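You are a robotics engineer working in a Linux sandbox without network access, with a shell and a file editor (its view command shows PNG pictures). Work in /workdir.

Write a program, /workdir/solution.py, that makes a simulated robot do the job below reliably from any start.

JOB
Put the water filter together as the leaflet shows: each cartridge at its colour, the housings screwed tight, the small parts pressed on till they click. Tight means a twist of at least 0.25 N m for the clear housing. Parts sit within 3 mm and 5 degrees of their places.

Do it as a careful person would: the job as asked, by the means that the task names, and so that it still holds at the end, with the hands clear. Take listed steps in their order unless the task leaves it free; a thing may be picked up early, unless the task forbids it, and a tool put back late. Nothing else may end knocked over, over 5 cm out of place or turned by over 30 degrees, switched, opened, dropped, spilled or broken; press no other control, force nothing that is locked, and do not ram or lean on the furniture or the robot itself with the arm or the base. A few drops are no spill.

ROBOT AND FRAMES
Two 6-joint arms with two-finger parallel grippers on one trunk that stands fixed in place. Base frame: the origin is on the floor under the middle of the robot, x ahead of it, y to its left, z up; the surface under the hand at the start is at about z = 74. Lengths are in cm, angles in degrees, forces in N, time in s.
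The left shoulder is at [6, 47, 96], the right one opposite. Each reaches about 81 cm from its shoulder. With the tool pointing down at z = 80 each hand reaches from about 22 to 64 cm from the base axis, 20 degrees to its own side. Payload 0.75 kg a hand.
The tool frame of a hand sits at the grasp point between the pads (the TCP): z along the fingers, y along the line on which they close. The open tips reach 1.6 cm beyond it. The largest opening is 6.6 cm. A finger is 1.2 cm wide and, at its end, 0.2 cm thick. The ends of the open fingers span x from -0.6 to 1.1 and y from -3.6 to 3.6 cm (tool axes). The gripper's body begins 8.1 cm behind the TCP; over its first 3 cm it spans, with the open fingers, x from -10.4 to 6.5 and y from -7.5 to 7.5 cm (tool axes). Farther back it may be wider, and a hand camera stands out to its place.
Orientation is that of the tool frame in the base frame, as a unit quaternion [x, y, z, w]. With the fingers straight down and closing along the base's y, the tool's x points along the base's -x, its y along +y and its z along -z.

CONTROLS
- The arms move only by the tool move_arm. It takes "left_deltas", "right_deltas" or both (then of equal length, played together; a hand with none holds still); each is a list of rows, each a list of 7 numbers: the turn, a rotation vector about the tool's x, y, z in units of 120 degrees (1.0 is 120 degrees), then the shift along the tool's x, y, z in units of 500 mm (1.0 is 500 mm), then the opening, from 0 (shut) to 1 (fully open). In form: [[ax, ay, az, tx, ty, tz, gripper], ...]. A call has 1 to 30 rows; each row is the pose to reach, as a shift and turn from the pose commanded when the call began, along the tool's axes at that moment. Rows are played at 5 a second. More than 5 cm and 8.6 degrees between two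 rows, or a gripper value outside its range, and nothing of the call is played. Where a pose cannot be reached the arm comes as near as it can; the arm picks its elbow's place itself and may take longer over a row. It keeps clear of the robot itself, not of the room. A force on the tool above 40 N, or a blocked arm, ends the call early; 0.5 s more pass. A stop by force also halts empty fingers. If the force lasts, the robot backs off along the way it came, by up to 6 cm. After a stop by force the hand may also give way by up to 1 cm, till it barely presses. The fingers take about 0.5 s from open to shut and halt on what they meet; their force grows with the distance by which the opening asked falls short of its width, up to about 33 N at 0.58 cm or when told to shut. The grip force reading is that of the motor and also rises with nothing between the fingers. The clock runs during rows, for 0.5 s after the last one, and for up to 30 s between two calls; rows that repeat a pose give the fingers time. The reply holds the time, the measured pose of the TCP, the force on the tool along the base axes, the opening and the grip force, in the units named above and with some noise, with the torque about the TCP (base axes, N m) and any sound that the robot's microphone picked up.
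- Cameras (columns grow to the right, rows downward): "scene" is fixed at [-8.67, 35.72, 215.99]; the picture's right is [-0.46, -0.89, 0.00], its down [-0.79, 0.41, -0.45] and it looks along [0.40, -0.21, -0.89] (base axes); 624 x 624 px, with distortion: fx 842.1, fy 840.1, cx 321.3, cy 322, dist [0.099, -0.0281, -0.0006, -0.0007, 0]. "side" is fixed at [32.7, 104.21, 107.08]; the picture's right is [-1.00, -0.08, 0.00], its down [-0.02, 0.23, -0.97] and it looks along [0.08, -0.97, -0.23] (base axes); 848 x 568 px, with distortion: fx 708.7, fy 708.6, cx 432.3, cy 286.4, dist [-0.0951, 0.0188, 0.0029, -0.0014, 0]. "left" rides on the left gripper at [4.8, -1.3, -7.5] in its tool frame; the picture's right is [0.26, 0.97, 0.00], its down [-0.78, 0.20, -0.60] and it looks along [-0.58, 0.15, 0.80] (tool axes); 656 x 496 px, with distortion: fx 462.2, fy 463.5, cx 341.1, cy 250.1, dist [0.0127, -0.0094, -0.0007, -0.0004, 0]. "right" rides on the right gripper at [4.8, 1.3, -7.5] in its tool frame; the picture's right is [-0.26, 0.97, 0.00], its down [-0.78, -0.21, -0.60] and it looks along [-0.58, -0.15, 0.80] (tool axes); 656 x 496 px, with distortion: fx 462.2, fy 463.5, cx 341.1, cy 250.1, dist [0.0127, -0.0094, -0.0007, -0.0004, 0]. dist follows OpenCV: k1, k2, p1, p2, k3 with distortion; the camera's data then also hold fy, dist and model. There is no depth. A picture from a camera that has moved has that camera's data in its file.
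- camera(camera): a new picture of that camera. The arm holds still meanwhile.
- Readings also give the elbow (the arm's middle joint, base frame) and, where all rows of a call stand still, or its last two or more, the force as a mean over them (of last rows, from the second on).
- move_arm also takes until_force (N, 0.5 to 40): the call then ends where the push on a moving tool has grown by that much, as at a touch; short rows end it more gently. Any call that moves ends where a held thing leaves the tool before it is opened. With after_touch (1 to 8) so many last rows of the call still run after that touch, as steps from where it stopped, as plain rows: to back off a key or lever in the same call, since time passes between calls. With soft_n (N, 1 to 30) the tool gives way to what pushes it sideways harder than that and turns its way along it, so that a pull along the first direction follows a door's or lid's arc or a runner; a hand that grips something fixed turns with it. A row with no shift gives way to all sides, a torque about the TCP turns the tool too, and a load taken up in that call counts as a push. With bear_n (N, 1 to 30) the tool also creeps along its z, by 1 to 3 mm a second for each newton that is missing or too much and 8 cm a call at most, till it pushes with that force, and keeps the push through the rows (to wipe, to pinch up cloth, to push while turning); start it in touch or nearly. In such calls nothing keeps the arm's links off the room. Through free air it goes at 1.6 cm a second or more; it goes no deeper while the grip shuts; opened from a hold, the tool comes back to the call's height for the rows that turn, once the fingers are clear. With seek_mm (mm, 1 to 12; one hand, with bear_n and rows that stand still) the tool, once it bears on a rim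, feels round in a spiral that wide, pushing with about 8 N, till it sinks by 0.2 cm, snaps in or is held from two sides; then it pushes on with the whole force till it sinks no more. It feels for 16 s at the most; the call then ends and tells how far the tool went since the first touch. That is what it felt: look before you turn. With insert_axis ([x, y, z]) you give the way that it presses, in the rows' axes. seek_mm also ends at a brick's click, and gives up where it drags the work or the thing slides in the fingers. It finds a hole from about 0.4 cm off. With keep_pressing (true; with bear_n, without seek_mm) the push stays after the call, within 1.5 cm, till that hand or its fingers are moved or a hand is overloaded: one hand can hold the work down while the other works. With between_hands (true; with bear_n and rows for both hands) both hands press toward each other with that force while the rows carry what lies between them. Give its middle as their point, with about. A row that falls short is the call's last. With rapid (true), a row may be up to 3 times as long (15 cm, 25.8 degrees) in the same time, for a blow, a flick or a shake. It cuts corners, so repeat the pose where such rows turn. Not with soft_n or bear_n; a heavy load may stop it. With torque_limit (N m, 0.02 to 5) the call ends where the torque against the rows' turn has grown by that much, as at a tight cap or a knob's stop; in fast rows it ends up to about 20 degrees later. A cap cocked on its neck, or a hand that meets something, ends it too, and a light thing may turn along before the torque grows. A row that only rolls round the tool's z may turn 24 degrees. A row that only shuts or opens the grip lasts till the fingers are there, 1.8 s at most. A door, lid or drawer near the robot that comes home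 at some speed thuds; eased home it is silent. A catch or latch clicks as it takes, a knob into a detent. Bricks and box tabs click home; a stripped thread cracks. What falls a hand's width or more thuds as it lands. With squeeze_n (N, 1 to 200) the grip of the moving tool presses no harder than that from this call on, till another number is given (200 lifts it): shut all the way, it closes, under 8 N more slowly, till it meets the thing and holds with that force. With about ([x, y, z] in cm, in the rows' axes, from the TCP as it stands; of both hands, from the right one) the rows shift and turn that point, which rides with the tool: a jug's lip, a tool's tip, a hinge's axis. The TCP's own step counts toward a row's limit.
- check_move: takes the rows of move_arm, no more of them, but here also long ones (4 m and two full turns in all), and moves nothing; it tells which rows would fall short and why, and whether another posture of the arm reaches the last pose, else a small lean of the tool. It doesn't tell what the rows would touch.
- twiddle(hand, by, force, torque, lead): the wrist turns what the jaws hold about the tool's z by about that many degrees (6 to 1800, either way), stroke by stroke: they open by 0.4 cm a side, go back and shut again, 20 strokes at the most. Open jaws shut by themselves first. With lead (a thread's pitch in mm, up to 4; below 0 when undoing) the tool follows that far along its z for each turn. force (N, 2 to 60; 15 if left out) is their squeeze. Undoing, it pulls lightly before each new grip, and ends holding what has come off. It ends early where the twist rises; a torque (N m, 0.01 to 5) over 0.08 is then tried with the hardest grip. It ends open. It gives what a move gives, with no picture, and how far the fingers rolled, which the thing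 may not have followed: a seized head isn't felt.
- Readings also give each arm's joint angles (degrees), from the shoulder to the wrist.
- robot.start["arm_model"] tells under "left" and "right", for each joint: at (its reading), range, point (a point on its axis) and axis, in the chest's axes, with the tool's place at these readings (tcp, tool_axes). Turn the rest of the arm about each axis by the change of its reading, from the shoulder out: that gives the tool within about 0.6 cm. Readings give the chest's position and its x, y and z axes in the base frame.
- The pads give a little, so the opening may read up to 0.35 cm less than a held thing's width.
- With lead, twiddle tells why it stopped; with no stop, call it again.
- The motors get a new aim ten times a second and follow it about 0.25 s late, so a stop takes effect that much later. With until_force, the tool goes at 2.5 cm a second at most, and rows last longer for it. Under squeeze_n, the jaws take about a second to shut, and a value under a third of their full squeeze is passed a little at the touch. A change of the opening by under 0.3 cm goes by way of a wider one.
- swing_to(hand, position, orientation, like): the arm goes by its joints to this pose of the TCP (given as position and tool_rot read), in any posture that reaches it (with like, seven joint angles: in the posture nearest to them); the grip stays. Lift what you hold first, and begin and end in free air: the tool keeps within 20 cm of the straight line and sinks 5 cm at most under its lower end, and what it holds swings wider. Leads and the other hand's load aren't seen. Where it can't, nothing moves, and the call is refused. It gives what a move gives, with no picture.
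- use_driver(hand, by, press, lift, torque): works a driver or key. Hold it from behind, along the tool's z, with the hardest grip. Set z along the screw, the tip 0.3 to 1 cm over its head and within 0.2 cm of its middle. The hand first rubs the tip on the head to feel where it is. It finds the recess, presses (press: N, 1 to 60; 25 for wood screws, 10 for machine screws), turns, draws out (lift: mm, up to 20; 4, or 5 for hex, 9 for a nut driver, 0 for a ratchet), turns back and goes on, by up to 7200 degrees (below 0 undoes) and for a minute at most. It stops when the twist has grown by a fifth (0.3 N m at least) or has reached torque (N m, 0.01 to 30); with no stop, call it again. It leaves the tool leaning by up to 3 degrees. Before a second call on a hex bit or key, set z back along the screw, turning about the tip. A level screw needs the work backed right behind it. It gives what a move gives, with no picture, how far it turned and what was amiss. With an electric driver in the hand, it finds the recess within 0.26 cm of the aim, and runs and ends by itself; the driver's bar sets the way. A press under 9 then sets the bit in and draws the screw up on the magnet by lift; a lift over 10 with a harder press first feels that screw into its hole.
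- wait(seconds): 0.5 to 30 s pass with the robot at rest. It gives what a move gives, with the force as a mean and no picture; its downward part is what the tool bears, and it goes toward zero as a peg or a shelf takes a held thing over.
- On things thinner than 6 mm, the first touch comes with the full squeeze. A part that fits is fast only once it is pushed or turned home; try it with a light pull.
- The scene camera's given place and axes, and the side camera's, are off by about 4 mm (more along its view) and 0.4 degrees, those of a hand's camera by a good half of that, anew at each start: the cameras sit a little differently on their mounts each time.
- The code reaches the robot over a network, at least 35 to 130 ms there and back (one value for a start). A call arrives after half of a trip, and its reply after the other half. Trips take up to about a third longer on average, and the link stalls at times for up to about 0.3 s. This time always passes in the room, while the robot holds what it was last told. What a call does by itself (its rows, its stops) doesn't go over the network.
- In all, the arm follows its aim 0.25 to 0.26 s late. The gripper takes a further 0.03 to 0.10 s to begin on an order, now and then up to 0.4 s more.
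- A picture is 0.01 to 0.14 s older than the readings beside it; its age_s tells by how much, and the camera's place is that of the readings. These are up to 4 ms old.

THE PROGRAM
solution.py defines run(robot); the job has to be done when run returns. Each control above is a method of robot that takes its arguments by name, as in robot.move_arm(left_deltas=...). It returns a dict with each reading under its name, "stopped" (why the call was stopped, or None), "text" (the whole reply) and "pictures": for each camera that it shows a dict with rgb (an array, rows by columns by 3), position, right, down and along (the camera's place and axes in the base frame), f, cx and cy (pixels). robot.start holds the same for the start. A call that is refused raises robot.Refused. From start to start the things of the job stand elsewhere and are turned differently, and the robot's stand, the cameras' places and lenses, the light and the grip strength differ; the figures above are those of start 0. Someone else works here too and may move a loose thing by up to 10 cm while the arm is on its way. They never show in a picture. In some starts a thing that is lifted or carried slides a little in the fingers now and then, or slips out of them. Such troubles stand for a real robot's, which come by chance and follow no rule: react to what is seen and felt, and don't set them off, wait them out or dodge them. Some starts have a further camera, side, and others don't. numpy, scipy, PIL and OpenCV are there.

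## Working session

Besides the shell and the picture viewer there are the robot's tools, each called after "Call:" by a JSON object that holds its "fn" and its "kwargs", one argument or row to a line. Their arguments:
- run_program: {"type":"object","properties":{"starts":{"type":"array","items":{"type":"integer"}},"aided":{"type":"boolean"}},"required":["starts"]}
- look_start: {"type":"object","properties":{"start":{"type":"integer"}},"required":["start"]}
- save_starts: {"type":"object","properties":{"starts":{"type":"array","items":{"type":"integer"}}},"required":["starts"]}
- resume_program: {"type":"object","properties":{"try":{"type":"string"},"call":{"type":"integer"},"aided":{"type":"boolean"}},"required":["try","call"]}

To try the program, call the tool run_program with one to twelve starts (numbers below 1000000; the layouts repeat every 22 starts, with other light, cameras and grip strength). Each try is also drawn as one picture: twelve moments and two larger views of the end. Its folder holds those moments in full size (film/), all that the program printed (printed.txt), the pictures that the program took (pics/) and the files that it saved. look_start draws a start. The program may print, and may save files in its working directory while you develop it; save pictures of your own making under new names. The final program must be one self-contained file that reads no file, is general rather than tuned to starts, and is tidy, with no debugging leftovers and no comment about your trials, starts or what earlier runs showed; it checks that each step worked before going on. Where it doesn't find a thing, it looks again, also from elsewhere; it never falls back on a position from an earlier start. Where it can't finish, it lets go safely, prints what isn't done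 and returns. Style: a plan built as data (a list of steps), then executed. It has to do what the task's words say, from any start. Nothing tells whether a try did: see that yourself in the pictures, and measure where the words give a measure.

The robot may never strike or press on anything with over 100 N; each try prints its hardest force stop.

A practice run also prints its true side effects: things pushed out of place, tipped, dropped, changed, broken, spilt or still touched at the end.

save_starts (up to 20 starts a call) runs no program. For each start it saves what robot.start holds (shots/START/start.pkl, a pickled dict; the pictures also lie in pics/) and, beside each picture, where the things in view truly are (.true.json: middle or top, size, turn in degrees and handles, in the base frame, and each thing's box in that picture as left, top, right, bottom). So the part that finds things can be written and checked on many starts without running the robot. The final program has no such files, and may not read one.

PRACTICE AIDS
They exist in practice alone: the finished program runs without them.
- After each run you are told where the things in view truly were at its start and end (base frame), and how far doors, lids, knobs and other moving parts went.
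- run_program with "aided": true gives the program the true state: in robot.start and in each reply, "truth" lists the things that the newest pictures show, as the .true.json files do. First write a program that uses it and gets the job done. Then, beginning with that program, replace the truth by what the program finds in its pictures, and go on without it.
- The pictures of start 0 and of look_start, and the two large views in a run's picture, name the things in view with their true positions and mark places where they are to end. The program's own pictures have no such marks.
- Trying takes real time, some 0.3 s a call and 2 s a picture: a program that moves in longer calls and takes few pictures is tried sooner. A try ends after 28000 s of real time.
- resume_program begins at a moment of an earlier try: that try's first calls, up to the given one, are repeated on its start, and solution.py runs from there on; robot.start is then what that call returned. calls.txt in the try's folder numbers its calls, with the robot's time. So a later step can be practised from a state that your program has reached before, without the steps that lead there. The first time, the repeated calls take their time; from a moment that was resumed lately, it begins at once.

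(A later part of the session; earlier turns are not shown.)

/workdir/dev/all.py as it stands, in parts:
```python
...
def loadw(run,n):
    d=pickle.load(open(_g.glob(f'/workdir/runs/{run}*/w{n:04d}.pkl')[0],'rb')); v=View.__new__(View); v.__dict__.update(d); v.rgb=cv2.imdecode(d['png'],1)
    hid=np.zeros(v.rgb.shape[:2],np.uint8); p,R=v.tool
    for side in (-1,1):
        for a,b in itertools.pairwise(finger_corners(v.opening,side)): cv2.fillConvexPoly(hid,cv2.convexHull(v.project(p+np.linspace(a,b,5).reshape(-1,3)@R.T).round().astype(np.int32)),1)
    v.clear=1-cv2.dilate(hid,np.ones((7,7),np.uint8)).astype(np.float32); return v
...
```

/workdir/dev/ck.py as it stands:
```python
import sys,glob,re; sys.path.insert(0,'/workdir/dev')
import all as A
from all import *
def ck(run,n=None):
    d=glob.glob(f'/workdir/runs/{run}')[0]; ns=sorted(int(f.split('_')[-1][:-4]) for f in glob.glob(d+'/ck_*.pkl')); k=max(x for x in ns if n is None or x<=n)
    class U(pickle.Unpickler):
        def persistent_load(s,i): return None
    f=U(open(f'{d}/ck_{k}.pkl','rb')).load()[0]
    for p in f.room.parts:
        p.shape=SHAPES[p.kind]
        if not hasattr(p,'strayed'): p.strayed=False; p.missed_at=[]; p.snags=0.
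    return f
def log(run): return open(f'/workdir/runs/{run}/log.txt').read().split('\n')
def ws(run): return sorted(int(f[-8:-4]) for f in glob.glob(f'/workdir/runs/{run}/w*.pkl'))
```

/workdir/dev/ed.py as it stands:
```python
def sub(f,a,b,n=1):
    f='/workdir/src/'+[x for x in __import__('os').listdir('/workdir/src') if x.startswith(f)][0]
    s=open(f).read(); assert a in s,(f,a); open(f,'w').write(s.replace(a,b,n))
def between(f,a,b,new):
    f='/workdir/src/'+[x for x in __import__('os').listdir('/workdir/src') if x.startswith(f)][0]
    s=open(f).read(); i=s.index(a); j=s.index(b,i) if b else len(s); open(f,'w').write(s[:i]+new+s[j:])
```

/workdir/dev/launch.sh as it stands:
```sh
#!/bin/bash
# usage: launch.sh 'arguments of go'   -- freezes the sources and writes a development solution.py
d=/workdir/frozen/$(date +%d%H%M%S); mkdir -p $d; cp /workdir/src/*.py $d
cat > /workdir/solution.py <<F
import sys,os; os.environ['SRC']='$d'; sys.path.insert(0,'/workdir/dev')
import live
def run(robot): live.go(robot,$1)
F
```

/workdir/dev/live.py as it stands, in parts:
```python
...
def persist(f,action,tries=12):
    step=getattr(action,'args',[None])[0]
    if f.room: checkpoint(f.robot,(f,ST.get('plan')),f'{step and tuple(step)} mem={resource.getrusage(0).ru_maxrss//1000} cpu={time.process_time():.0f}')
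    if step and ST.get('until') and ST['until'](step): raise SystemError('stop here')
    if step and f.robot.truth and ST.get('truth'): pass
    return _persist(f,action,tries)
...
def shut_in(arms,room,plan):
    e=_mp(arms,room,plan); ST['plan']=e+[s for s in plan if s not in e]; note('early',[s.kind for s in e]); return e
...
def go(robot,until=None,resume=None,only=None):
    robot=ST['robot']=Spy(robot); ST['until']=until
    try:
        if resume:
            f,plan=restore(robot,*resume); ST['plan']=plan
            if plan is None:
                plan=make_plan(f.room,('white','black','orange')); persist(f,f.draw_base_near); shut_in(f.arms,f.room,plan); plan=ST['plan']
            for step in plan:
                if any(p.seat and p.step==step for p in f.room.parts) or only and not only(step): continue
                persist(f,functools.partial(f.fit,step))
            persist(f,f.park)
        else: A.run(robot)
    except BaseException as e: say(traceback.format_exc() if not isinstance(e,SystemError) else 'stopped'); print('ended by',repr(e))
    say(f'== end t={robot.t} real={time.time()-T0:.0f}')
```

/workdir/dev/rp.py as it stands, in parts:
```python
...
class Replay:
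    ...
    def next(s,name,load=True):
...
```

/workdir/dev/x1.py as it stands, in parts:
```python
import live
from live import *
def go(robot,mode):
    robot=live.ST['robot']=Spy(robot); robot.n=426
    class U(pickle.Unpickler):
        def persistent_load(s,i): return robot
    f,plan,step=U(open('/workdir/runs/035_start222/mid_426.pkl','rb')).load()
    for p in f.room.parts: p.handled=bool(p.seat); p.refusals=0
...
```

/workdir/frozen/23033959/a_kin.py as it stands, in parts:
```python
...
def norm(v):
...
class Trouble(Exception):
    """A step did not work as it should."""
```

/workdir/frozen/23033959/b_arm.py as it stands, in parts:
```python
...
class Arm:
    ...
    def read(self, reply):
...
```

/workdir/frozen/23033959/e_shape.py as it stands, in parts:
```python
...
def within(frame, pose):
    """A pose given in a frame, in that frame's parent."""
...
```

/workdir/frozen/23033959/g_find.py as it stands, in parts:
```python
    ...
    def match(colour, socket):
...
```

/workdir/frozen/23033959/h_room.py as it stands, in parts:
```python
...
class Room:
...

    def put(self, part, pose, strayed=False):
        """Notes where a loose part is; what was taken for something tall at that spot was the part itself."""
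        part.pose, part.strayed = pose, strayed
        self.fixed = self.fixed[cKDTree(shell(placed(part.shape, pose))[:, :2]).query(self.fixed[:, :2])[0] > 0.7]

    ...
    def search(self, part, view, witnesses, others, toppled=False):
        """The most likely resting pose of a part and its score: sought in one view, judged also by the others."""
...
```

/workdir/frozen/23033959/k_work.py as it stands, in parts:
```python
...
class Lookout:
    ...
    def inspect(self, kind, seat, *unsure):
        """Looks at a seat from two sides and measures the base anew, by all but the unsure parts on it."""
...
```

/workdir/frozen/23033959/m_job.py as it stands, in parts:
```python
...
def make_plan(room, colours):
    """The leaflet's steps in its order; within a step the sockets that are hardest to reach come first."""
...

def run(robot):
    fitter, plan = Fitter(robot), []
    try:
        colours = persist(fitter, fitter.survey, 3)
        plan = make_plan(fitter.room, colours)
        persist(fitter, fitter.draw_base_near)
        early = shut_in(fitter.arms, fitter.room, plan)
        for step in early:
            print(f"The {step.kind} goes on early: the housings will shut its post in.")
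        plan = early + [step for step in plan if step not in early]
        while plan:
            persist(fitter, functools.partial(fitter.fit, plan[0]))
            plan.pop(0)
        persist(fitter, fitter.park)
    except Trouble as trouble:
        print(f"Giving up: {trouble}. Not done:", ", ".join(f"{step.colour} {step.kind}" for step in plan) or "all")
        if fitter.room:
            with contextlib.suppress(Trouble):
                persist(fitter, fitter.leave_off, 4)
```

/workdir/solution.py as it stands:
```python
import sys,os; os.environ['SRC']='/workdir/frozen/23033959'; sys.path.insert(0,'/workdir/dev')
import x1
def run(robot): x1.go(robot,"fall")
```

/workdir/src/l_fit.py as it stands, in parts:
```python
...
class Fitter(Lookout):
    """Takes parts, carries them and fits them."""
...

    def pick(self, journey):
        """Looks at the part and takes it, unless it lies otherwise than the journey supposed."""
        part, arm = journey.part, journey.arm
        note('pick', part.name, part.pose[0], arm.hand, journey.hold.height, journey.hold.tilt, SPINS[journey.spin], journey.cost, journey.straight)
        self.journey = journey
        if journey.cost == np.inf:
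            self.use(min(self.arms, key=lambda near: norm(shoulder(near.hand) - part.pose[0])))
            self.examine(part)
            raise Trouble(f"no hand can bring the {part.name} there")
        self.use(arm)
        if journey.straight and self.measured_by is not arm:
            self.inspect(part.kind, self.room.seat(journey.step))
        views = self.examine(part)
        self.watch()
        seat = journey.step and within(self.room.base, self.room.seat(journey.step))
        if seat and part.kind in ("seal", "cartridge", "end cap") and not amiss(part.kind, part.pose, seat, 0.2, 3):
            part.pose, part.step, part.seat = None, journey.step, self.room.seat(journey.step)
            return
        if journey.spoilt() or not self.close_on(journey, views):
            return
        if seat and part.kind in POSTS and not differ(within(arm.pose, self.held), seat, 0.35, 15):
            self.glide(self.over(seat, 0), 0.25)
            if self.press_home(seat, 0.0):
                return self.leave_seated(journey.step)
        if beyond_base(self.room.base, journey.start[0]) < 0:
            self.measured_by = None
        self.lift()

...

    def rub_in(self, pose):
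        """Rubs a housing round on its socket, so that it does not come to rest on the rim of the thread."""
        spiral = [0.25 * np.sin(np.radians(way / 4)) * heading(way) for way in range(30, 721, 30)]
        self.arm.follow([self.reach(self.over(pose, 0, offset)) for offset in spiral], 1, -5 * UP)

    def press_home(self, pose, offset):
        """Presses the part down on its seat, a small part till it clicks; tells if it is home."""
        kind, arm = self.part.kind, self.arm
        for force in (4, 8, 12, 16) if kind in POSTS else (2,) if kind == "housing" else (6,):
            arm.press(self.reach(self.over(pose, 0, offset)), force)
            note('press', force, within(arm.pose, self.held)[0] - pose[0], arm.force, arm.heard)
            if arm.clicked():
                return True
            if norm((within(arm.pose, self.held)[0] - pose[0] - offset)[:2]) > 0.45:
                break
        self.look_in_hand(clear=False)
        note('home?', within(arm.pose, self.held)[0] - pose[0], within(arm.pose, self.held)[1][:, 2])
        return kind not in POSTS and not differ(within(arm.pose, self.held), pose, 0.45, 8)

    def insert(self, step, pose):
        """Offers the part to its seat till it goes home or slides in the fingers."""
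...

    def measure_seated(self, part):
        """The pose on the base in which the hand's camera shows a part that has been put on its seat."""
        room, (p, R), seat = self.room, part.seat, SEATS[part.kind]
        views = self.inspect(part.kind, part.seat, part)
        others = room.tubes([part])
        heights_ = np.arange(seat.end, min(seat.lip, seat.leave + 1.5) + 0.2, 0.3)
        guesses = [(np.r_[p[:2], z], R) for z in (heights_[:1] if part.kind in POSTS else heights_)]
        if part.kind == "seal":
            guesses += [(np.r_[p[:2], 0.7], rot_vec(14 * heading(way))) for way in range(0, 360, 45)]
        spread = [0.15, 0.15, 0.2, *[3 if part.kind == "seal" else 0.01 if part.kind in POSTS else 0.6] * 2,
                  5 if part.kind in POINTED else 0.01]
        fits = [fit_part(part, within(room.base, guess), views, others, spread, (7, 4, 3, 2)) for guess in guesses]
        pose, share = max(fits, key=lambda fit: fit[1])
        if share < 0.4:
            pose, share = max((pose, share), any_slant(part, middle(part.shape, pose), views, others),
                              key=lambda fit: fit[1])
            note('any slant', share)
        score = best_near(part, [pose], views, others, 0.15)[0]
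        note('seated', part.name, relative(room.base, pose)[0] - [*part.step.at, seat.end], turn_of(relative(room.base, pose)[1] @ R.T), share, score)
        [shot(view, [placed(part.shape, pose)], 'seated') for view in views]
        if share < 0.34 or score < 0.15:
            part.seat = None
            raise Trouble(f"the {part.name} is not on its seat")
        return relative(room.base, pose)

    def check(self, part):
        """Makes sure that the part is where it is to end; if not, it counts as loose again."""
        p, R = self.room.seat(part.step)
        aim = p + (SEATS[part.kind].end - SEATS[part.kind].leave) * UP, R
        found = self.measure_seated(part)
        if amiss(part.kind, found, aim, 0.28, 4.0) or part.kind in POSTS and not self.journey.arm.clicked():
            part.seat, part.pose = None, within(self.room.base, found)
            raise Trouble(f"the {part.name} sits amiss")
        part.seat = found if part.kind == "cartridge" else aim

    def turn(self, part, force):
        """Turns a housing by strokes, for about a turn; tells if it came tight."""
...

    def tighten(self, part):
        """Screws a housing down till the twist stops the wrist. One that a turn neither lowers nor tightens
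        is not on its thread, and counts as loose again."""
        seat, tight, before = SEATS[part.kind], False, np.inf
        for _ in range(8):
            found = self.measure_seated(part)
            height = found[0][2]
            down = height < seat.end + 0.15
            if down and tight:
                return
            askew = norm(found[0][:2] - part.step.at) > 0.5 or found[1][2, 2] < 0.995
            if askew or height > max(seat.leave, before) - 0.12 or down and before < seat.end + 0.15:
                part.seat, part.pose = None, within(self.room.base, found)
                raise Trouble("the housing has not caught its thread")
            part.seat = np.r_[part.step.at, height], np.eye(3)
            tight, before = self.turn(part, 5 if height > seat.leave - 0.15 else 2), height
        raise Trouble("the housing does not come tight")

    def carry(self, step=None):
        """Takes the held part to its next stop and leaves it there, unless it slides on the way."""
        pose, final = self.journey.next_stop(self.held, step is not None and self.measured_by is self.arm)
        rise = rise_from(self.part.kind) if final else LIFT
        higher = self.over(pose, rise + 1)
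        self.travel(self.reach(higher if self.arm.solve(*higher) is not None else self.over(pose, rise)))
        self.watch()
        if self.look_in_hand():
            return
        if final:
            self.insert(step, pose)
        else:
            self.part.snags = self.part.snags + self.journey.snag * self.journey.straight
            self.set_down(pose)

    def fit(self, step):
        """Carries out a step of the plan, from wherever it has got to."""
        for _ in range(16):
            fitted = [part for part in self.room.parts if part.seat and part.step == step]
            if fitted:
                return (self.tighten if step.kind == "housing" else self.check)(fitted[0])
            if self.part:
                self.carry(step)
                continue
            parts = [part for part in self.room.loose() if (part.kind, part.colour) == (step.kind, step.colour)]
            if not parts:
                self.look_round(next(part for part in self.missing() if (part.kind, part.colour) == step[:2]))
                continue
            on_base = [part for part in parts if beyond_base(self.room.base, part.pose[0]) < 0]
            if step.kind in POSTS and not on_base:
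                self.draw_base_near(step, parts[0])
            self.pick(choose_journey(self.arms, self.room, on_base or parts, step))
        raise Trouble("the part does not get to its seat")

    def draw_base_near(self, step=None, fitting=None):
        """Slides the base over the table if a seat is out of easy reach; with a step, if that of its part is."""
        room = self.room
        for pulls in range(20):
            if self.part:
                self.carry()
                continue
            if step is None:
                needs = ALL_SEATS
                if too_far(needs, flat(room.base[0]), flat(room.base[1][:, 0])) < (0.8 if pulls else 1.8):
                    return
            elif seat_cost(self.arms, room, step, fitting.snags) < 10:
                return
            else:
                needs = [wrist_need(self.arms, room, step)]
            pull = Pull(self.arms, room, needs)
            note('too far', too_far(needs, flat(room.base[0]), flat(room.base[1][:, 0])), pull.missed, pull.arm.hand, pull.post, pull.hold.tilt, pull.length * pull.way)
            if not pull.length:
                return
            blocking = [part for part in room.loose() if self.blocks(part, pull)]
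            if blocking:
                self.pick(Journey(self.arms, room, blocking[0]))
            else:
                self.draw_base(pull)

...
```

```bash
cd /workdir; cat runs/041_start222/log.txt | cut -c1-200
```

```text
== checkpoint 429 t=673.4 real=9 ('housing', 'clear', (-12.0, 2.5), 0) mem=93 cpu=0
 433 base [0.02 0.07 -0.01] 0.33 0.56
 433 seated clear housing [0.08 -0.05 0.02] [-0.65 -0.08 -0.00] 0.54 0.62
 433 turning range 4.30 right 7.20 41 (70 10)
 437 stroke True 60 [-0.07 -0.05 0.04] [58.36 -3.53 85.31] [-2.10 -4.40 3.00] [0.04 -0.07 0.08] 5.46
 442 stroke True 59 [-0.03 0.01 0.07] [58.41 -3.57 85.25] [-3.30 -3.90 3.30] [0.02 -0.16 0.13] 5.49
 447 stroke True 59 [-0.11 0.04 0.07] [58.44 -3.58 85.20] [-4.10 -5.00 4.10] [-0.04 -0.08 0.12] 5.49
 452 stroke True 59 [-0.05 -0.00 0.12] [58.43 -3.54 85.14] [-3.10 -3.20 4.20] [-0.13 0.05 0.14] 5.43
 457 stroke True 60 [-0.09 -0.02 0.13] [58.45 -3.55 85.09] [-2.30 -3.10 2.70] [0.06 -0.15 0.10] 5.48
 462 stroke True 59 [-0.11 0.05 0.10] [58.46 -3.55 85.03] [-4.30 -4.60 3.30] [-0.05 -0.03 0.16] 5.50
 467 stroke True 60 [0.04 -0.03 0.16] [58.47 -3.52 84.98] [-3.00 -4.00 2.10] [0.05 -0.22 0.11] 5.41
 474 base [-0.01 0.01 0.03] 0.06 0.58
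 474 seated clear housing [0.07 0.08 0.05] [-0.62 -0.34 -0.00] 0.53 0.57
 474 TROUBLE the housing has not caught its thread
 479 pick clear housing [58.29 -3.47 78.17] right 7.20 48 330 1.09 True
 483 any slant 0.52 0.51
 483 locate clear housing [-0.03 0.05 -0.03] [0.71 -0.05 -0.00] 0.52 0.61 0.76
 484 room to grasp 2.32
 487 locate clear housing [0.01 -0.03 0.03] [-0.09 -0.22 -0.00] 0.55 0.53 0.46
 487 room to grasp 2.34
 489 come to grasp [0.08 0.12 -0.05] [0.33 0.11 -0.23]
 490 at grasp [0.08 0.12 -0.05] [0.33 0.11 -0.23] [-3.90 -2.60 1.90] 0.98
 491 closed 5.46 5.56 [0.03 0.03 -0.13] [0.22 0.27 -0.12]
 493 in hand [-0.32 -0.03 0.30] [-0.01 -1.28 -0.00] 0.56 1
 493 next stop 6.22 [33.50 -15.50 74.06] False
 497 in hand [0.02 -0.00 -0.02] [-0.00 0.00 0.00] 0.54 1
 500 set down [-0.12 0.24 0.05] [1.40 2.50 4.20]
 503 pick clear housing [55.27 -14.12 74.06] right 7.20 41 330 0.50 True
 507 base [-0.19 -0.10 -0.02] -0.92 0.64
 509 locate clear housing [-0.03 -0.09 -0.00] [0.00 0.00 0.00] 0.70 0.74 1.00
 510 room to grasp 2.57
 513 locate clear housing [-0.08 -0.04 0.08] [0.00 -0.00 0.00] 0.64 0.56 0.62
 513 room to grasp 2.64
 515 come to grasp [0.07 -0.01 -0.09] [-0.12 -0.34 0.11]
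 516 at grasp [0.07 -0.01 -0.09] [-0.12 -0.34 0.11] [-3.70 -4.20 1.00] 1.00
 517 closed 5.43 5.56 [-0.03 -0.00 -0.13] [-0.09 -0.05 0.13]
 519 in hand [-0.18 0.08 0.18] [-0.67 0.03 0.61] 0.53 1
 519 next stop 0.00 [57.99 -3.60 79.09] True
 522 in hand [0.00 0.00 0.00] [0.00 -0.00 -0.00] 0.57 1
 525 offer [0.00 0.00 0.00] [-0.05 -0.04 7.05] 7.85 [-1.00 -0.50 0.50]
 528 press 2 [0.08 0.09 -0.08] [7.10 6.00 2.40] 
 529 in hand [0.02 -0.00 0.01] [0.00 0.00 -0.00] 0.43 1
 529 home? [0.08 0.08 -0.10] [-0.00 -0.00 1.00]
 536 base [0.01 -0.05 -0.02] 0.03 0.57
 536 seated clear housing [0.05 0.09 0.94] [-0.09 0.01 0.00] 0.55 0.54
 536 turning range 4.08 right 7.20 41 (80 0)
 540 stroke True 80 [-0.07 0.07 -0.02] [57.98 -3.65 86.21] [0.70 -0.90 5.70] [-0.22 -0.19 0.14] 5.49
 545 stroke True 79 [-0.05 0.02 0.02] [57.99 -3.61 86.14] [2.10 0.30 5.70] [-0.21 -0.21 0.10] 5.49
 550 stroke True 79 [-0.12 0.02 -0.01] [58.01 -3.60 86.06] [0.40 -1.60 6.30] [-0.30 0.07 0.10] 5.44
 555 stroke True 79 [-0.10 -0.00 -0.00] [58.01 -3.59 85.99] [0.20 -1.40 7.60] [-0.32 0.00 0.10] 5.51
 560 stroke True 79 [-0.03 -0.01 -0.05] [58.02 -3.59 85.92] [0.90 -2.10 5.70] [-0.34 -0.27 0.09] 5.40
 567 base [0.03 -0.01 -0.01] 0.05 0.57
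 567 seated clear housing [0.08 0.08 0.62] [-0.42 -0.27 0.00] 0.56 0.57
 567 turning range 4.15 right 7.20 41 (80 0)
 571 stroke True 79 [-0.06 0.05 0.02] [58.01 -3.66 85.88] [0.10 -0.70 2.40] [-0.15 -0.16 0.12] 5.50
 576 stroke True 79 [-0.07 0.04 -0.00] [58.02 -3.64 85.80] [-3.70 -5.00 2.50] [-0.13 -0.25 0.09] 5.42
 581 stroke True 79 [-0.04 -0.01 0.01] [58.04 -3.62 85.73] [-3.10 -3.80 2.60] [-0.10 -0.04 0.11] 5.49
 586 stroke True 80 [-0.04 0.00 0.03] [58.07 -3.63 85.66] [-3.10 -3.00 2.10] [-0.05 -0.02 0.09] 5.46
 591 stroke True 79 [-0.06 0.01 -0.08] [58.09 -3.63 85.59] [-2.40 -4.70 2.30] [-0.04 -0.12 0.09] 5.47
 598 base [0.03 -0.05 0.03] 0.09 0.55
 598 seated clear housing [0.09 0.01 0.29] [-0.56 -0.21 0.00] 0.53 0.56
 598 turning range 4.15 right 7.20 41 (80 0)
 602 stroke True 80 [-0.13 0.07 -0.01] [58.07 -3.72 85.57] [-3.00 -4.00 1.80] [-0.07 -0.13 0.10] 5.47
 607 stroke True 79 [-0.03 0.02 -0.02] [58.08 -3.67 85.49] [-1.90 -3.20 1.80] [-0.04 0.00 0.13] 5.43
 612 stroke True 80 [-0.03 0.03 0.01] [58.10 -3.66 85.42] [-5.10 -4.80 4.00] [-0.03 -0.20 0.07] 5.51
   [617 t=1032.9] stopped in row 11 (right hand): the torque grew by the amount asked; the commanded pose is now the measured one
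 617 stroke False 49 [0.18 0.08 -0.02] [58.10 -3.65 85.35] [4.30 5.20 2.80] [-0.49 -0.13 -0.74] 5.44
   [622 t=1040.6] stopped in row 3 (right hand): the torque grew by the amount asked; the commanded pose is now the measured one
 622 stroke False 5 [-0.15 -0.57 -0.26] [58.09 -3.66 85.30] [-7.70 -4.40 -1.00] [-0.09 -0.59 -0.66] 5.47
 629 base [0.00 -0.03 0.01] 0.05 0.58
 629 seated clear housing [0.01 0.13 0.37] [-0.08 0.16 0.00] 0.52 0.48
 629 turning range 4.08 right 7.20 41 (80 0)
   [635 t=1064.7] stopped in row 3 (right hand): the torque grew by the amount asked; the commanded pose is now the measured one
 635 stroke False 5 [-0.13 0.15 -0.05] [58.11 -3.75 85.66] [-6.00 -1.80 -1.10] [-0.17 -0.46 -0.76] 5.45
   [640 t=1071.1] stopped in row 3 (right hand): the torque grew by the amount asked; the commanded pose is now the measured one
 640 stroke False 4 [-0.04 0.02 -0.42] [58.02 -3.72 85.65] [-6.50 -1.30 -1.60] [-0.06 -0.51 -0.77] 5.43
 647 base [-0.01 -0.05 0.01] -0.09 0.62
 647 seated clear housing [0.01 0.17 0.35] [-0.03 0.06 0.00] 0.52 0.50
 647 turning range 4.01 right 7.20 41 (80 0)
   [653 t=1095.0] stopped in row 4 (right hand): the torque grew by the amount asked; the commanded pose is now the measured one
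 653 stroke False 8 [-0.22 0.14 -0.11] [58.04 -3.79 85.65] [-5.90 -3.00 -2.40] [-0.05 -0.20 -0.56] 5.47
   [658 t=1101.5] stopped in row 3 (right hand): the torque grew by the amount asked; the commanded pose is now the measured one
 658 stroke False 4 [-0.01 -0.04 -0.54] [57.91 -3.75 85.64] [-6.40 -2.70 -2.80] [-0.08 -0.57 -0.87] 5.41
 665 base [-0.07 -0.06 0.00] -0.27 0.61
 665 seated clear housing [0.03 0.17 0.34] [0.33 -0.04 -0.00] 0.49 0.49
 665 turning range 3.92 right 7.20 41 (80 0)
   [671 t=1125.2] stopped in row 3 (right hand): the torque grew by the amount asked; the commanded pose is now the measured one
 671 stroke False 5 [-0.15 0.13 -0.10] [57.93 -3.85 85.64] [-5.20 -0.90 -3.30] [-0.13 -0.47 -0.64] 5.48
   [676 t=1130.8] stopped in row 3 (right hand): the torque grew by the amount asked; the commanded pose is now the measured one
 676 stroke False 5 [-0.10 0.09 -0.40] [57.84 -3.82 85.64] [-3.50 0.00 -2.80] [-0.04 -0.40 -0.63] 5.43
 683 base [-0.05 -0.03 -0.02] -0.35 0.64
 683 seated clear housing [0.10 0.08 0.02] [-0.59 -0.36 0.00] 0.58 0.58
```

```bash
cd /workdir; ls runs/041_start222/v06*; python - <<'E'
import cv2,glob,numpy as np
fs=sorted(glob.glob('/workdir/runs/041_start222/v06[28]*_seated.jpg'))
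ims=[cv2.imread(f) for f in fs]; print(fs)
cv2.imwrite('/workdir/pics/s.png',np.vstack([np.hstack(ims[:2]),np.hstack(ims[2:4])]))
E
cat > /tmp/st2.py <<'E'
import glob,re,numpy as np,collections
C=collections.Counter()
for d in sorted(glob.glob('/workdir/runs/03[0-6]_*/log.txt')):
    L=open(d).read().split('\n'); seq=[]
    for l in L+['checkpoint']:
        m=re.search(r'seated clear housing \[(.*?)\]',l)
        if m: seq.append(float(m[1].split()[2]))
        if 'stroke False' in l: seq.append('T')
        if 'checkpoint' in l and seq:
            k=seq.index('T') if 'T' in seq else None
            n=sum(not isinstance(x,str) for x in seq); C[n]+=1
            if n!=4 or k is None or abs(seq[-1])>0.12: print(d.split('/')[3],seq)
            seq=[]
print(C)
E
python /tmp/st2.py
```

```text
runs/041_start222/v0627_seated.jpg
runs/041_start222/v0629_seated.jpg
runs/041_start222/v0645_seated.jpg
runs/041_start222/v0647_seated.jpg
runs/041_start222/v0663_seated.jpg
runs/041_start222/v0665_seated.jpg
runs/041_start222/v0681_seated.jpg
runs/041_start222/v0683_seated.jpg
['/workdir/runs/041_start222/v0627_seated.jpg', '/workdir/runs/041_start222/v0629_seated.jpg', '/workdir/runs/041_start222/v0681_seated.jpg', '/workdir/runs/041_start222/v0683_seated.jpg']
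030_start97 [-0.09, -0.1]
030_start99 [0.9, 0.57, 0.25, 'T', 'T', -0.02, 'T', 'T', -0.03]
032_start117 [0.9, 0.51, 0.15, 'T', 'T', -0.02, 'T', 'T', -0.04]
035_start178 [0.87, 0.53, 0.51, 'T', 'T', 0.28, 'T', 'T', 0.28, 'T', 'T', -0.13]
035_start201 [-0.06, -0.05]
035_start222 [0.02, 0.08]
Counter({4: 140, 2: 3, 5: 2, 6: 1})
```

View /workdir/pics/s.png

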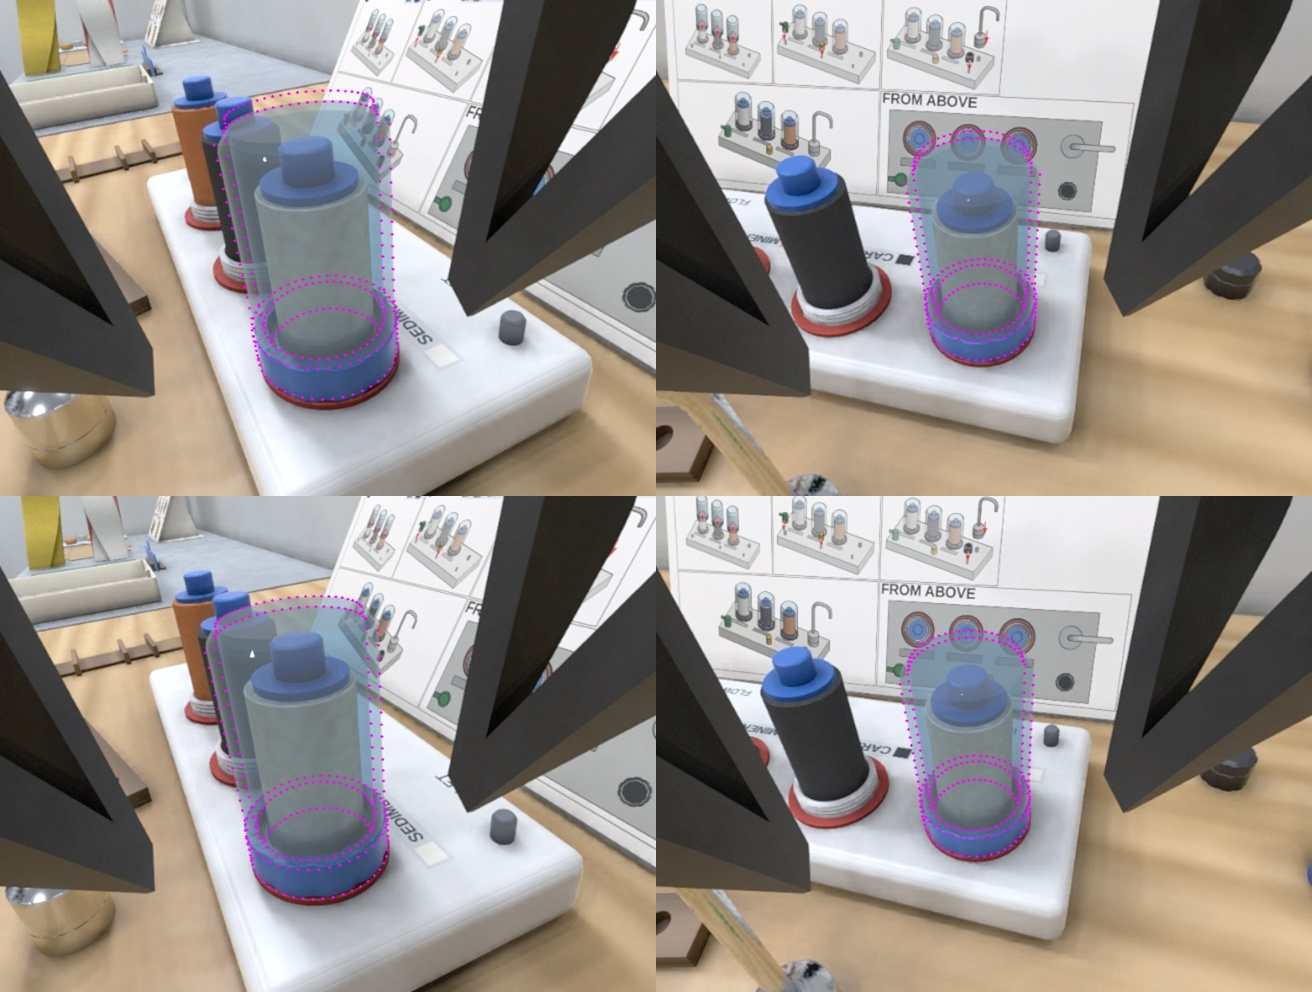

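```bash
cd /workdir; cat src/g_find.py | sed -n 1,221p | grep -n -A22 -E "^def (best_near|fit_part|shown|colour_scores)"; grep -h -o -E "TROUBLE .*" runs/03[0-6]_*/log.txt | sort | uniq -c | sort -rn | head -30; grep -n -B3 -A12 "checkpoint.*housing" runs/036_start228/log.txt | grep -E "checkpoint|pick|base" | cut -c1-150
```

```text
108:def best_near(part, guesses, views, others, wide, rise=0.0):
109-    """The best score of the part within `wide` of one of the guesses, and its pose there."""
110-    step = max(wide / 6, 0.12)
111-    shifts, found = grid((wide, step), (wide, step), (rise, step)), []
112-    for p, R in guesses:
113-        scores = part_scores(part, (p, R), views, others, shifts, step)
114-        found.append((scores.max(), (p + shifts[scores.argmax()], R)))
115-    return max(found, key=lambda item: item[0])
116-
117-
118:def fit_part(part, pose, views, others, spread, reaches):
119-    """As fit_shape does; a part that is not round is also spun about its axis to where its nozzle or neck shows."""
120-    pointing = norm(part.shape[:, 3:5]) > 1
121-    pose, share = fit_shape(part.shape[~pointing], pose, views, others, spread, reaches)
122-    if not pointing.any():
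123-        return pose, share
124-    covers = np.vstack([others, placed(part.shape[~pointing], pose)])
125-
126-    def clearness(spun):
127-        tubes = placed(part.shape[pointing], spun)
128-        return sum(edge_scores(view, tubes, covers, np.zeros((1, 3)), 1.2)[0] for view in views)
129-
130-    spun = max(((pose[0], pose[1] @ rot_z(spin)) for spin in np.arange(0, 360, 1.5)), key=clearness)
131-    return fit_shape(part.shape, spun, views, others, spread, reaches[-3:])
132-
133-
134-def any_slant(part, centre, views, others):
135-    """The pose of any slant, with the part's middle near a spot, that suits the views best; and how well it does."""
136-    both_ends = part.kind in ("seal", "cartridge")
137-    turns = [rot_z(yaw) @ rot_y(pitch) for pitch in range(0, 91 if both_ends else 181, 18)
138-             for yaw in np.arange(0, 360, 18 / max(np.sin(np.radians(pitch)), 0.05))]
139-    if part.kind == "spout":
140-        turns = [R @ rot_z(roll) for R in turns[::2] for roll in range(0, 360, 45)]
--
186:def shown(part, pose, view, others):
187-    """The share of the part that this view would show."""
188-    return visible(view, skin(placed(part.shape, pose)), others).mean()
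189-
190-
191-def without_known(view, known):
192-    """The view with these points, and all large things, painted over as bare table."""
193-    size = int(9 * view.focal[0] / (view.p[2] - TABLE + 10))
194-    mask = cv2.morphologyEx((view.likeness(COLOURS["wood"]) < 0.4).astype(np.uint8), cv2.MORPH_OPEN,
195-                            cv2.getStructuringElement(cv2.MORPH_ELLIPSE, (size, size)))
196-    for pixel in view.project(known).round().astype(int):
197-        cv2.circle(mask, pixel.tolist(), size // 20, 1, -1)
198-    mask, view = cv2.dilate(mask, np.ones((3, 3)))[..., None] > 0, copy.copy(view)
199-    view.hues, view.grain = np.where(mask, COLOURS["wood"].mean(0), view.hues).astype(np.float32), view.grain * ~mask
200-    return view
201-
202-
203-def sightings(part, view, spots, turns):
204-    """Poses over the spots, which lie level, in which the part may rest, going by one view; with their scores."""
205-    mark = resting(part.shape, turns[0], (0, 0), 0)
206-    mark = mark[0] + mark[1] @ [part.shape[0, 7] + 0.25, 0, part.shape[0, 5] * 0.9]
207-    like = view.likeness(COLOURS[part.colour]) * view.clear
208-    spots = spots[view.sample(cv2.dilate(like, np.ones((5, 5))), view.project(spots + mark)) > 0.5]
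     21 TROUBLE the arm was stopped
     12 TROUBLE there is no place for the red seal
      8 TROUBLE the blue end cap is not where it was
      7 TROUBLE something has been moved
      6 TROUBLE the green elbow sits amiss
      6 TROUBLE the clear housing is not where it was
      6 TROUBLE no hand can bring the clear housing there
      5 TROUBLE the black knob is not where it was
      4 TROUBLE the red seal sits amiss
      4 TROUBLE a pose is out of reach
      3 TROUBLE there is no clear way
      3 TROUBLE the red seal is not where it was
      2 TROUBLE the chrome spout sits amiss
      2 TROUBLE the black knob does not go on
      2 TROUBLE the base is not where it was
      1 TROUBLE the red seal has left the hand
      1 TROUBLE the part does not get to its seat
      1 TROUBLE the green elbow is not where it was
      1 TROUBLE the fingers did not close well on the red seal
      1 TROUBLE the chrome spout does not go on
      1 TROUBLE no hand can bring the black knob there
199- 373 base [-0.02 -0.03 0.01] 0.27 0.76
201:== checkpoint 373 t=547.1 real=794 ('housing', 'clear', (5.0, 2.5), 0) mem=310 cpu=80
202- 373 pick clear housing [45.33 -12.75 73.75] left 7.20 48 290 0.94 True
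253- 550 base [0.10 -0.01 -0.01] -0.25 0.58
255:== checkpoint 550 t=832.3 real=1302 ('housing', 'clear', (-3.5, 2.5), 0) mem=310 cpu=93
256- 550 pick clear housing [55.13 -18.68 73.75] right 7.20 26 310 5.25 False
309- 702 base [0.06 -0.04 -0.01] -0.08 0.52
311:== checkpoint 702 t=1110.2 real=1736 ('housing', 'clear', (-12.0, 2.5), 0) mem=310 cpu=112
312- 702 pick clear housing [63.52 -15.70 73.75] right 7.20 26 30 5.09 False
```

```bash
cd /workdir; cat > /tmp/e.py <<'E'
import sys; sys.path.insert(0,'/workdir/dev')
from ed import *
between('l_','''    def rub_in(self''','''    def press_home(''','')
between('l_','''    def tighten(self, part):''','''    def carry(self''','''    def tighten(self, part):
        """Screws a housing down till the twist stops the wrist. One that stays up, or that is down and still
        turns freely, is not on its thread and counts as loose again."""
        seat, tight, heights_ = SEATS[part.kind], False, [np.inf] * 2
        for _ in range(8):
            found = self.measure_seated(part, self.inspect(part.kind, part.seat, part))
            height = found[0][2]
            if tight and height < seat.end + 0.15:
                return
            askew = norm(found[0][:2] - part.step.at) > 0.5 or found[1][2, 2] < 0.995
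            stays_up = height > max(seat.leave, heights_[-1]) - 0.12
            if askew or stays_up or max(height, *heights_[-2:]) < seat.end + 0.15:
                part.seat, part.pose = None, within(self.room.base, found)
                raise Trouble("the housing has not caught its thread")
            part.seat = np.r_[part.step.at, height], np.eye(3)
            tight = self.turn(part, 5 if height > seat.leave - 0.15 else 2)
            heights_.append(height)
        raise Trouble("the housing does not come tight")

''')
sub('l_','''    def measure_seated(self, part):
        """The pose on the base in which the hand's camera shows a part that has been put on its seat."""
        room, (p, R), seat = self.room, part.seat, SEATS[part.kind]
        views = self.inspect(part.kind, part.seat, part)
''','''    def measure_seated(self, part, views):
        """The pose on the base in which the views show a part that has been put on its seat."""
        room, (p, R), seat = self.room, part.seat, SEATS[part.kind]
''')
sub('l_','''    def check(self, part):
        """Makes sure that the part is where it is to end; if not, it counts as loose again."""
        p, R = self.room.seat(part.step)
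        aim = p + (SEATS[part.kind].end - SEATS[part.kind].leave) * UP, R
        found = self.measure_seated(part)
''','''    def check(self, part, views=None):
        """Makes sure that the part is where it is to end; if not, it counts as loose again."""
        p, R = self.room.seat(part.step)
        aim = p + (SEATS[part.kind].end - SEATS[part.kind].leave) * UP, R
        found = self.measure_seated(part, views or self.inspect(part.kind, part.seat, part))
''')
sub('l_','''        if journey.straight and self.measured_by is not arm:
            self.inspect(part.kind, self.room.seat(journey.step))
''','''        if journey.straight:
            self.look_at_seat(journey.step)
''')
sub('l_','''    def pick(self, journey):''','''    def look_at_seat(self, step):
        """Measures the base for the hand at work, and makes sure of the end cap that a housing will shut in."""
        cap = step.kind == "housing" and self.room.fitted(step._replace(kind="end cap", colour="blue"))
        if cap or self.measured_by is not self.arm:
            views = self.inspect(step.kind, self.room.seat(step))
            if cap:
                self.check(cap, views)

    def pick(self, journey):''')
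sub('l_','''            fitted = [part for part in self.room.parts if part.seat and part.step == step]
            if fitted:
                return (self.tighten if step.kind == "housing" else self.check)(fitted[0])
''','''            if self.room.fitted(step):
                return (self.tighten if step.kind == "housing" else self.check)(self.room.fitted(step))
''')
sub('l_','''    def draw_base_near(self''','''    def fit_after(self, step, done):
        """Carries out a step, and before it any of the earlier ones that has come undone."""
        for earlier in done:
            if not self.room.fitted(earlier):
                self.fit(earlier)
        self.fit(step)

    def draw_base_near(self''')
sub('h_','''    def put(self, part''','''    def fitted(self, step):
        """The part that is on the seat of a step, if any."""
        return next((part for part in self.parts if part.seat and part.step == step), None)

    def put(self, part''')
between('m_','def run(robot):',None,'''def run(robot):
    fitter, plan, done = Fitter(robot), [], []
    try:
        colours = persist(fitter, fitter.survey, 3)
        plan = make_plan(fitter.room, colours)
        persist(fitter, fitter.draw_base_near)
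        early = shut_in(fitter.arms, fitter.room, plan)
        for step in early:
            print(f"The {step.kind} goes on early: the housings will shut its post in.")
        for step in early + [step for step in plan if step not in early]:
            persist(fitter, functools.partial(fitter.fit_after, step, done))
            done.append(step)
        persist(fitter, fitter.park)
    except Trouble as trouble:
        left = [f"{step.colour} {step.kind}" for step in plan if step not in done or not fitter.room.fitted(step)]
        print(f"Giving up: {trouble}. Not done:", ", ".join(left or ["parking the arm" if plan else "all"]))
        if fitter.room:
            with contextlib.suppress(Trouble):
                persist(fitter, fitter.leave_off, 4)
''')
E
python /tmp/e.py; python dev/build.py /tmp/b.py
sed -i 's/                persist(f,functools.partial(f.fit,step))/                persist(f,functools.partial(f.fit_after,step,[s for s in plan[:plan.index(step)] if not only or only(s) or f.room.fitted(s)]))/' dev/live.py
cat > dev/t.py <<'E'
import sys; sys.path.insert(0,'/workdir/dev')
from ck import *
import all as A
runs=[d.split('/')[-1] for d in sorted(glob.glob('/workdir/runs/03[456]_*')) if glob.glob(d+'/w*.pkl')]
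out=[]
A.note=lambda *a: out.append(a)
for RUN in runs[int(sys.argv[1])::2]:
    L=log(RUN); W=ws(RUN); step=None
    for i,l in enumerate(L[:-1]):
        m=re.match(r"== checkpoint (\d+) .*\('housing', 'clear', \((.*?)\)",l)
        if m: n0=int(m[1]); at=eval(m[2])
        if re.search(r'pick clear housing .* True$',l) and re.match(r' *\d+ base ',L[i+1]):
            n=int(L[i+1].split()[0]); k=W.index(n); views=[loadw(RUN,W[k-1]),loadw(RUN,n)]
            f=ck(RUN,n0); f.observe=lambda *a: views; out.clear()
            step=Step('housing','clear',at,0)
            try: f.look_at_seat(step); res='ok'
            except Trouble as t: res=str(t)
            print(RUN,n,at,res,[(o[0],)+tuple(np.round(x,2) for x in o[2:] if not isinstance(x,str)) for o in out if o[0]!='base'].__repr__().replace('array','').replace('np.float64',''),flush=True)
E
(dev/py dev/t.py 0 > /tmp/o0 2>&1 & dev/py dev/t.py 1 > /tmp/o1 2>&1; wait); cat /tmp/o0 /tmp/o1 | cut -c1-200
```

```text
unused: set()
unused methods: []
2422 lines -> /tmp/b.py
035_start156 379 (-12.0, 2.5) ok [('seated', ([ 0.  ,  0.  , -0.01]), ([-0.24, -0.11, -0.  ]), (0.89), (0.83))]
035_start159 342 (-12.0, 2.5) ok [('seated', ([ 0.04,  0.11, -0.03]), ([-0.24,  0.09,  0.  ]), (0.91), (0.81))]
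035_start159 522 (-3.5, 2.5) ok [('seated', ([ 0.05,  0.  , -0.04]), ([-0.34, -0.06, -0.  ]), (0.87), (0.78))]
035_start179 342 (-12.0, 2.5) ok [('seated', ([ 0.1 , -0.02, -0.04]), ([-0.  , -0.16, -0.  ]), (0.93), (0.79))]
035_start200 409 (-12.0, 2.5) ok [('seated', ([ 0.01,  0.09, -0.01]), ([-0.17, -0.2 , -0.  ]), (0.87), (0.78))]
035_start203 364 (-12.0, 2.5) ok [('seated', ([-0.02,  0.05, -0.04]), ([-0.38, -0.03,  0.  ]), (0.85), (0.73))]
035_start203 555 (-3.5, 2.5) ok [('seated', ([ 0.07,  0.07, -0.01]), ([-0.21, -0.02, -0.  ]), (0.86), (0.8))]
036_start223 346 (-12.0, 2.5) ok [('seated', ([ 0.11, -0.  , -0.02]), ([-0.17, -0.12, -0.  ]), (0.89), (0.79))]
036_start236 728 (-3.5, 2.5) ok [('seated', ([-0.01, -0.04, -0.01]), ([ 0.15, -0.02, -0.  ]), (0.88), (0.81))]
036_start244 364 (-12.0, 2.5) ok [('seated', ([-0.04,  0.14,  0.02]), ([ 0.02, -0.  ,  0.  ]), (0.88), (0.83))]
035_start157 378 (-12.0, 2.5) ok [('seated', ([ 0.04,  0.02, -0.04]), ([0.  , 0.06, 0.  ]), (0.89), (0.75))]
035_start178 381 (-12.0, 2.5) ok [('seated', ([-0.04,  0.05, -0.04]), ([-0.15, -0.03, -0.  ]), (0.87), (0.75))]
035_start181 369 (-12.0, 2.5) ok [('seated', ([ 0.04,  0.01, -0.06]), ([-0.4 ,  0.19, -0.  ]), (0.89), (0.78))]
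035_start181 552 (-3.5, 2.5) ok [('seated', ([0.03, 0.07, 0.01]), ([-0.13,  0.06, -0.  ]), (0.87), (0.79))]
035_start201 370 (-12.0, 2.5) ok [('seated', ([ 0.03,  0.03, -0.05]), ([0.15, 0.21, 0.  ]), (0.89), (0.73))]
035_start222 399 (-12.0, 2.5) ok [('seated', ([0.07, 0.06, 0.04]), ([-0.02,  0.15,  0.  ]), (0.87), (0.78))]
036_start225 339 (-12.0, 2.5) ok [('seated', ([ 0.09,  0.09, -0.04]), ([-0.22, -0.05, -0.  ]), (0.9), (0.85))]
036_start225 525 (-3.5, 2.5) ok [('seated', ([0.06, 0.1 , 0.01]), ([-0.2 , -0.01, -0.  ]), (0.9), (0.79))]
036_start233 379 (-3.5, 2.5) ok [('seated', ([ 0.01, -0.13, -0.06]), ([-0.19, -0.04, -0.  ]), (0.91), (0.78))]
036_start233 541 (5.0, 2.5) ok [('seated', ([-0.04, -0.03, -0.07]), ([-0.12,  0.09, -0.  ]), (0.88), (0.77))]
036_start233 704 (-12.0, 2.5) ok [('seated', ([-0.01,  0.04, -0.09]), ([-0.15, -0.35, -0.  ]), (0.81), (0.76))]
036_start266 422 (-12.0, 2.5) ok [('seated', ([-0.12,  0.03,  0.01]), ([-0.09,  0.06, -0.  ]), (0.9), (0.75))]
```

```bash
cd /workdir; cat > dev/t.py <<'E'
import sys; sys.path.insert(0,'/workdir/dev')
from ck import *
import all as A
A.note=lambda *a: print(*a)
RUN='036_start228'; W=ws(RUN); k=W.index(550)
views=[loadw(RUN,W[k-1]),loadw(RUN,550)]
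f=ck(RUN,550); f.observe=lambda *a: views
try: f.look_at_seat(Step('housing','clear',(-3.5,2.5),0)); print('ok')
except Trouble as t: print(t)
E
dev/py dev/t.py; dev/launch.sh "resume=('036_start228',550),until=lambda s:s.at==(-12.0,2.5)"; cat solution.py
```

```text
base [ 0.   -0.01  0.01] 0.0050350992195120625 0.5853933095932007
any slant 0.3669724762439728
seated blue end cap [ 3.03  2.37 -1.72] [-57.1   56.16  75.42] 0.3669724762439728 0.08841328881868081
the blue end cap is not on its seat
import sys,os; os.environ['SRC']='/workdir/frozen/23040341'; sys.path.insert(0,'/workdir/dev')
import live
def run(robot): live.go(robot,resume=('036_start228',550),until=lambda s:s.at==(-12.0,2.5))
```

Call:
{"fn": "resume_program", "kwargs": {
  "try": "036_start228",
  "call": 550
}}

```text
start 228: the program ran to its end; ended at 1311 s after 247 calls; force stops 0; side effects: none; picture: runs/042_start228/film.png
truly, at the start (base frame, cm): filter base middle [59.7, 8.9, 76.7], turned -87.0 degrees; red seal middle [45.4, 43.5, 75.8], turned 103.0 degrees; sediment cartridge middle [45.7, 32.7, 77.9], turned 94.0 degrees; blue end cap middle [26.8, 18.9, 75.1], turned 26.0 degrees; red seal middle [54.2, 45.5, 75.8], turned 103.0 degrees; carbon cartridge middle [52.3, 32.6, 77.9], turned -121.0 degrees; blue end cap middle [29.0, 10.3, 75.1], turned 48.0 degrees; red seal middle [63.0, 47.5, 75.8], turned 103.0 degrees; mineral cartridge middle [65.5, 33.3, 77.9], turned 160.0 degrees; blue end cap middle [36.8, 25.8, 75.1], turned 152.0 degrees; clear housing middle [45.4, -12.6, 78.8], turned 107.0 degrees; clear housing middle [55.2, -18.4, 78.8], turned -16.0 degrees; clear housing middle [63.6, -15.4, 78.8], turned -173.0 degrees; swan neck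 spout middle [52.2, -28.4, 81.8], turned 84.0 degrees; flow knob middle [37.3, 1.0, 75.2], turned -69.0 degrees; green inlet elbow middle [40.5, -20.6, 75.5], turned 151.0 degrees
truly, at the end (base frame, cm): filter base middle [59.9, 8.7, 76.7], turned -87.0 degrees; red seal middle [62.6, 3.9, 77.8], turned 144.0 degrees; sediment cartridge middle [61.6, 20.9, 81.5], turned -162.0 degrees; blue end cap middle [61.5, 20.9, 85.7], turned 148.0 degrees; red seal middle [61.6, 20.8, 77.8], turned 142.0 degrees; carbon cartridge middle [62.1, 12.4, 81.5], turned -26.0 degrees; blue end cap middle [62.5, 4.0, 85.7], turned 160.0 degrees; red seal middle [62.2, 12.3, 77.8], turned -162.0 degrees; mineral cartridge middle [62.6, 4.0, 81.5], turned -168.0 degrees; blue end cap middle [62.0, 12.4, 85.7], turned -106.0 degrees; clear housing middle [62.7, 3.9, 82.8], turned 136.0 degrees; clear housing middle [62.2, 12.4, 82.8], turned -80.0 degrees; clear housing middle [63.6, -15.4, 78.8], turned -173.0 degrees; swan neck spout middle [52.2, -28.4, 81.8], turned 84.0 degrees; flow knob middle [37.3, 1.0, 75.2], turned -69.0 degrees; green inlet elbow middle [40.5, -20.6, 75.5], turned 151.0 degrees
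Trying again: the blue end cap is not on its seat.
ended by SystemError('stop here')
```

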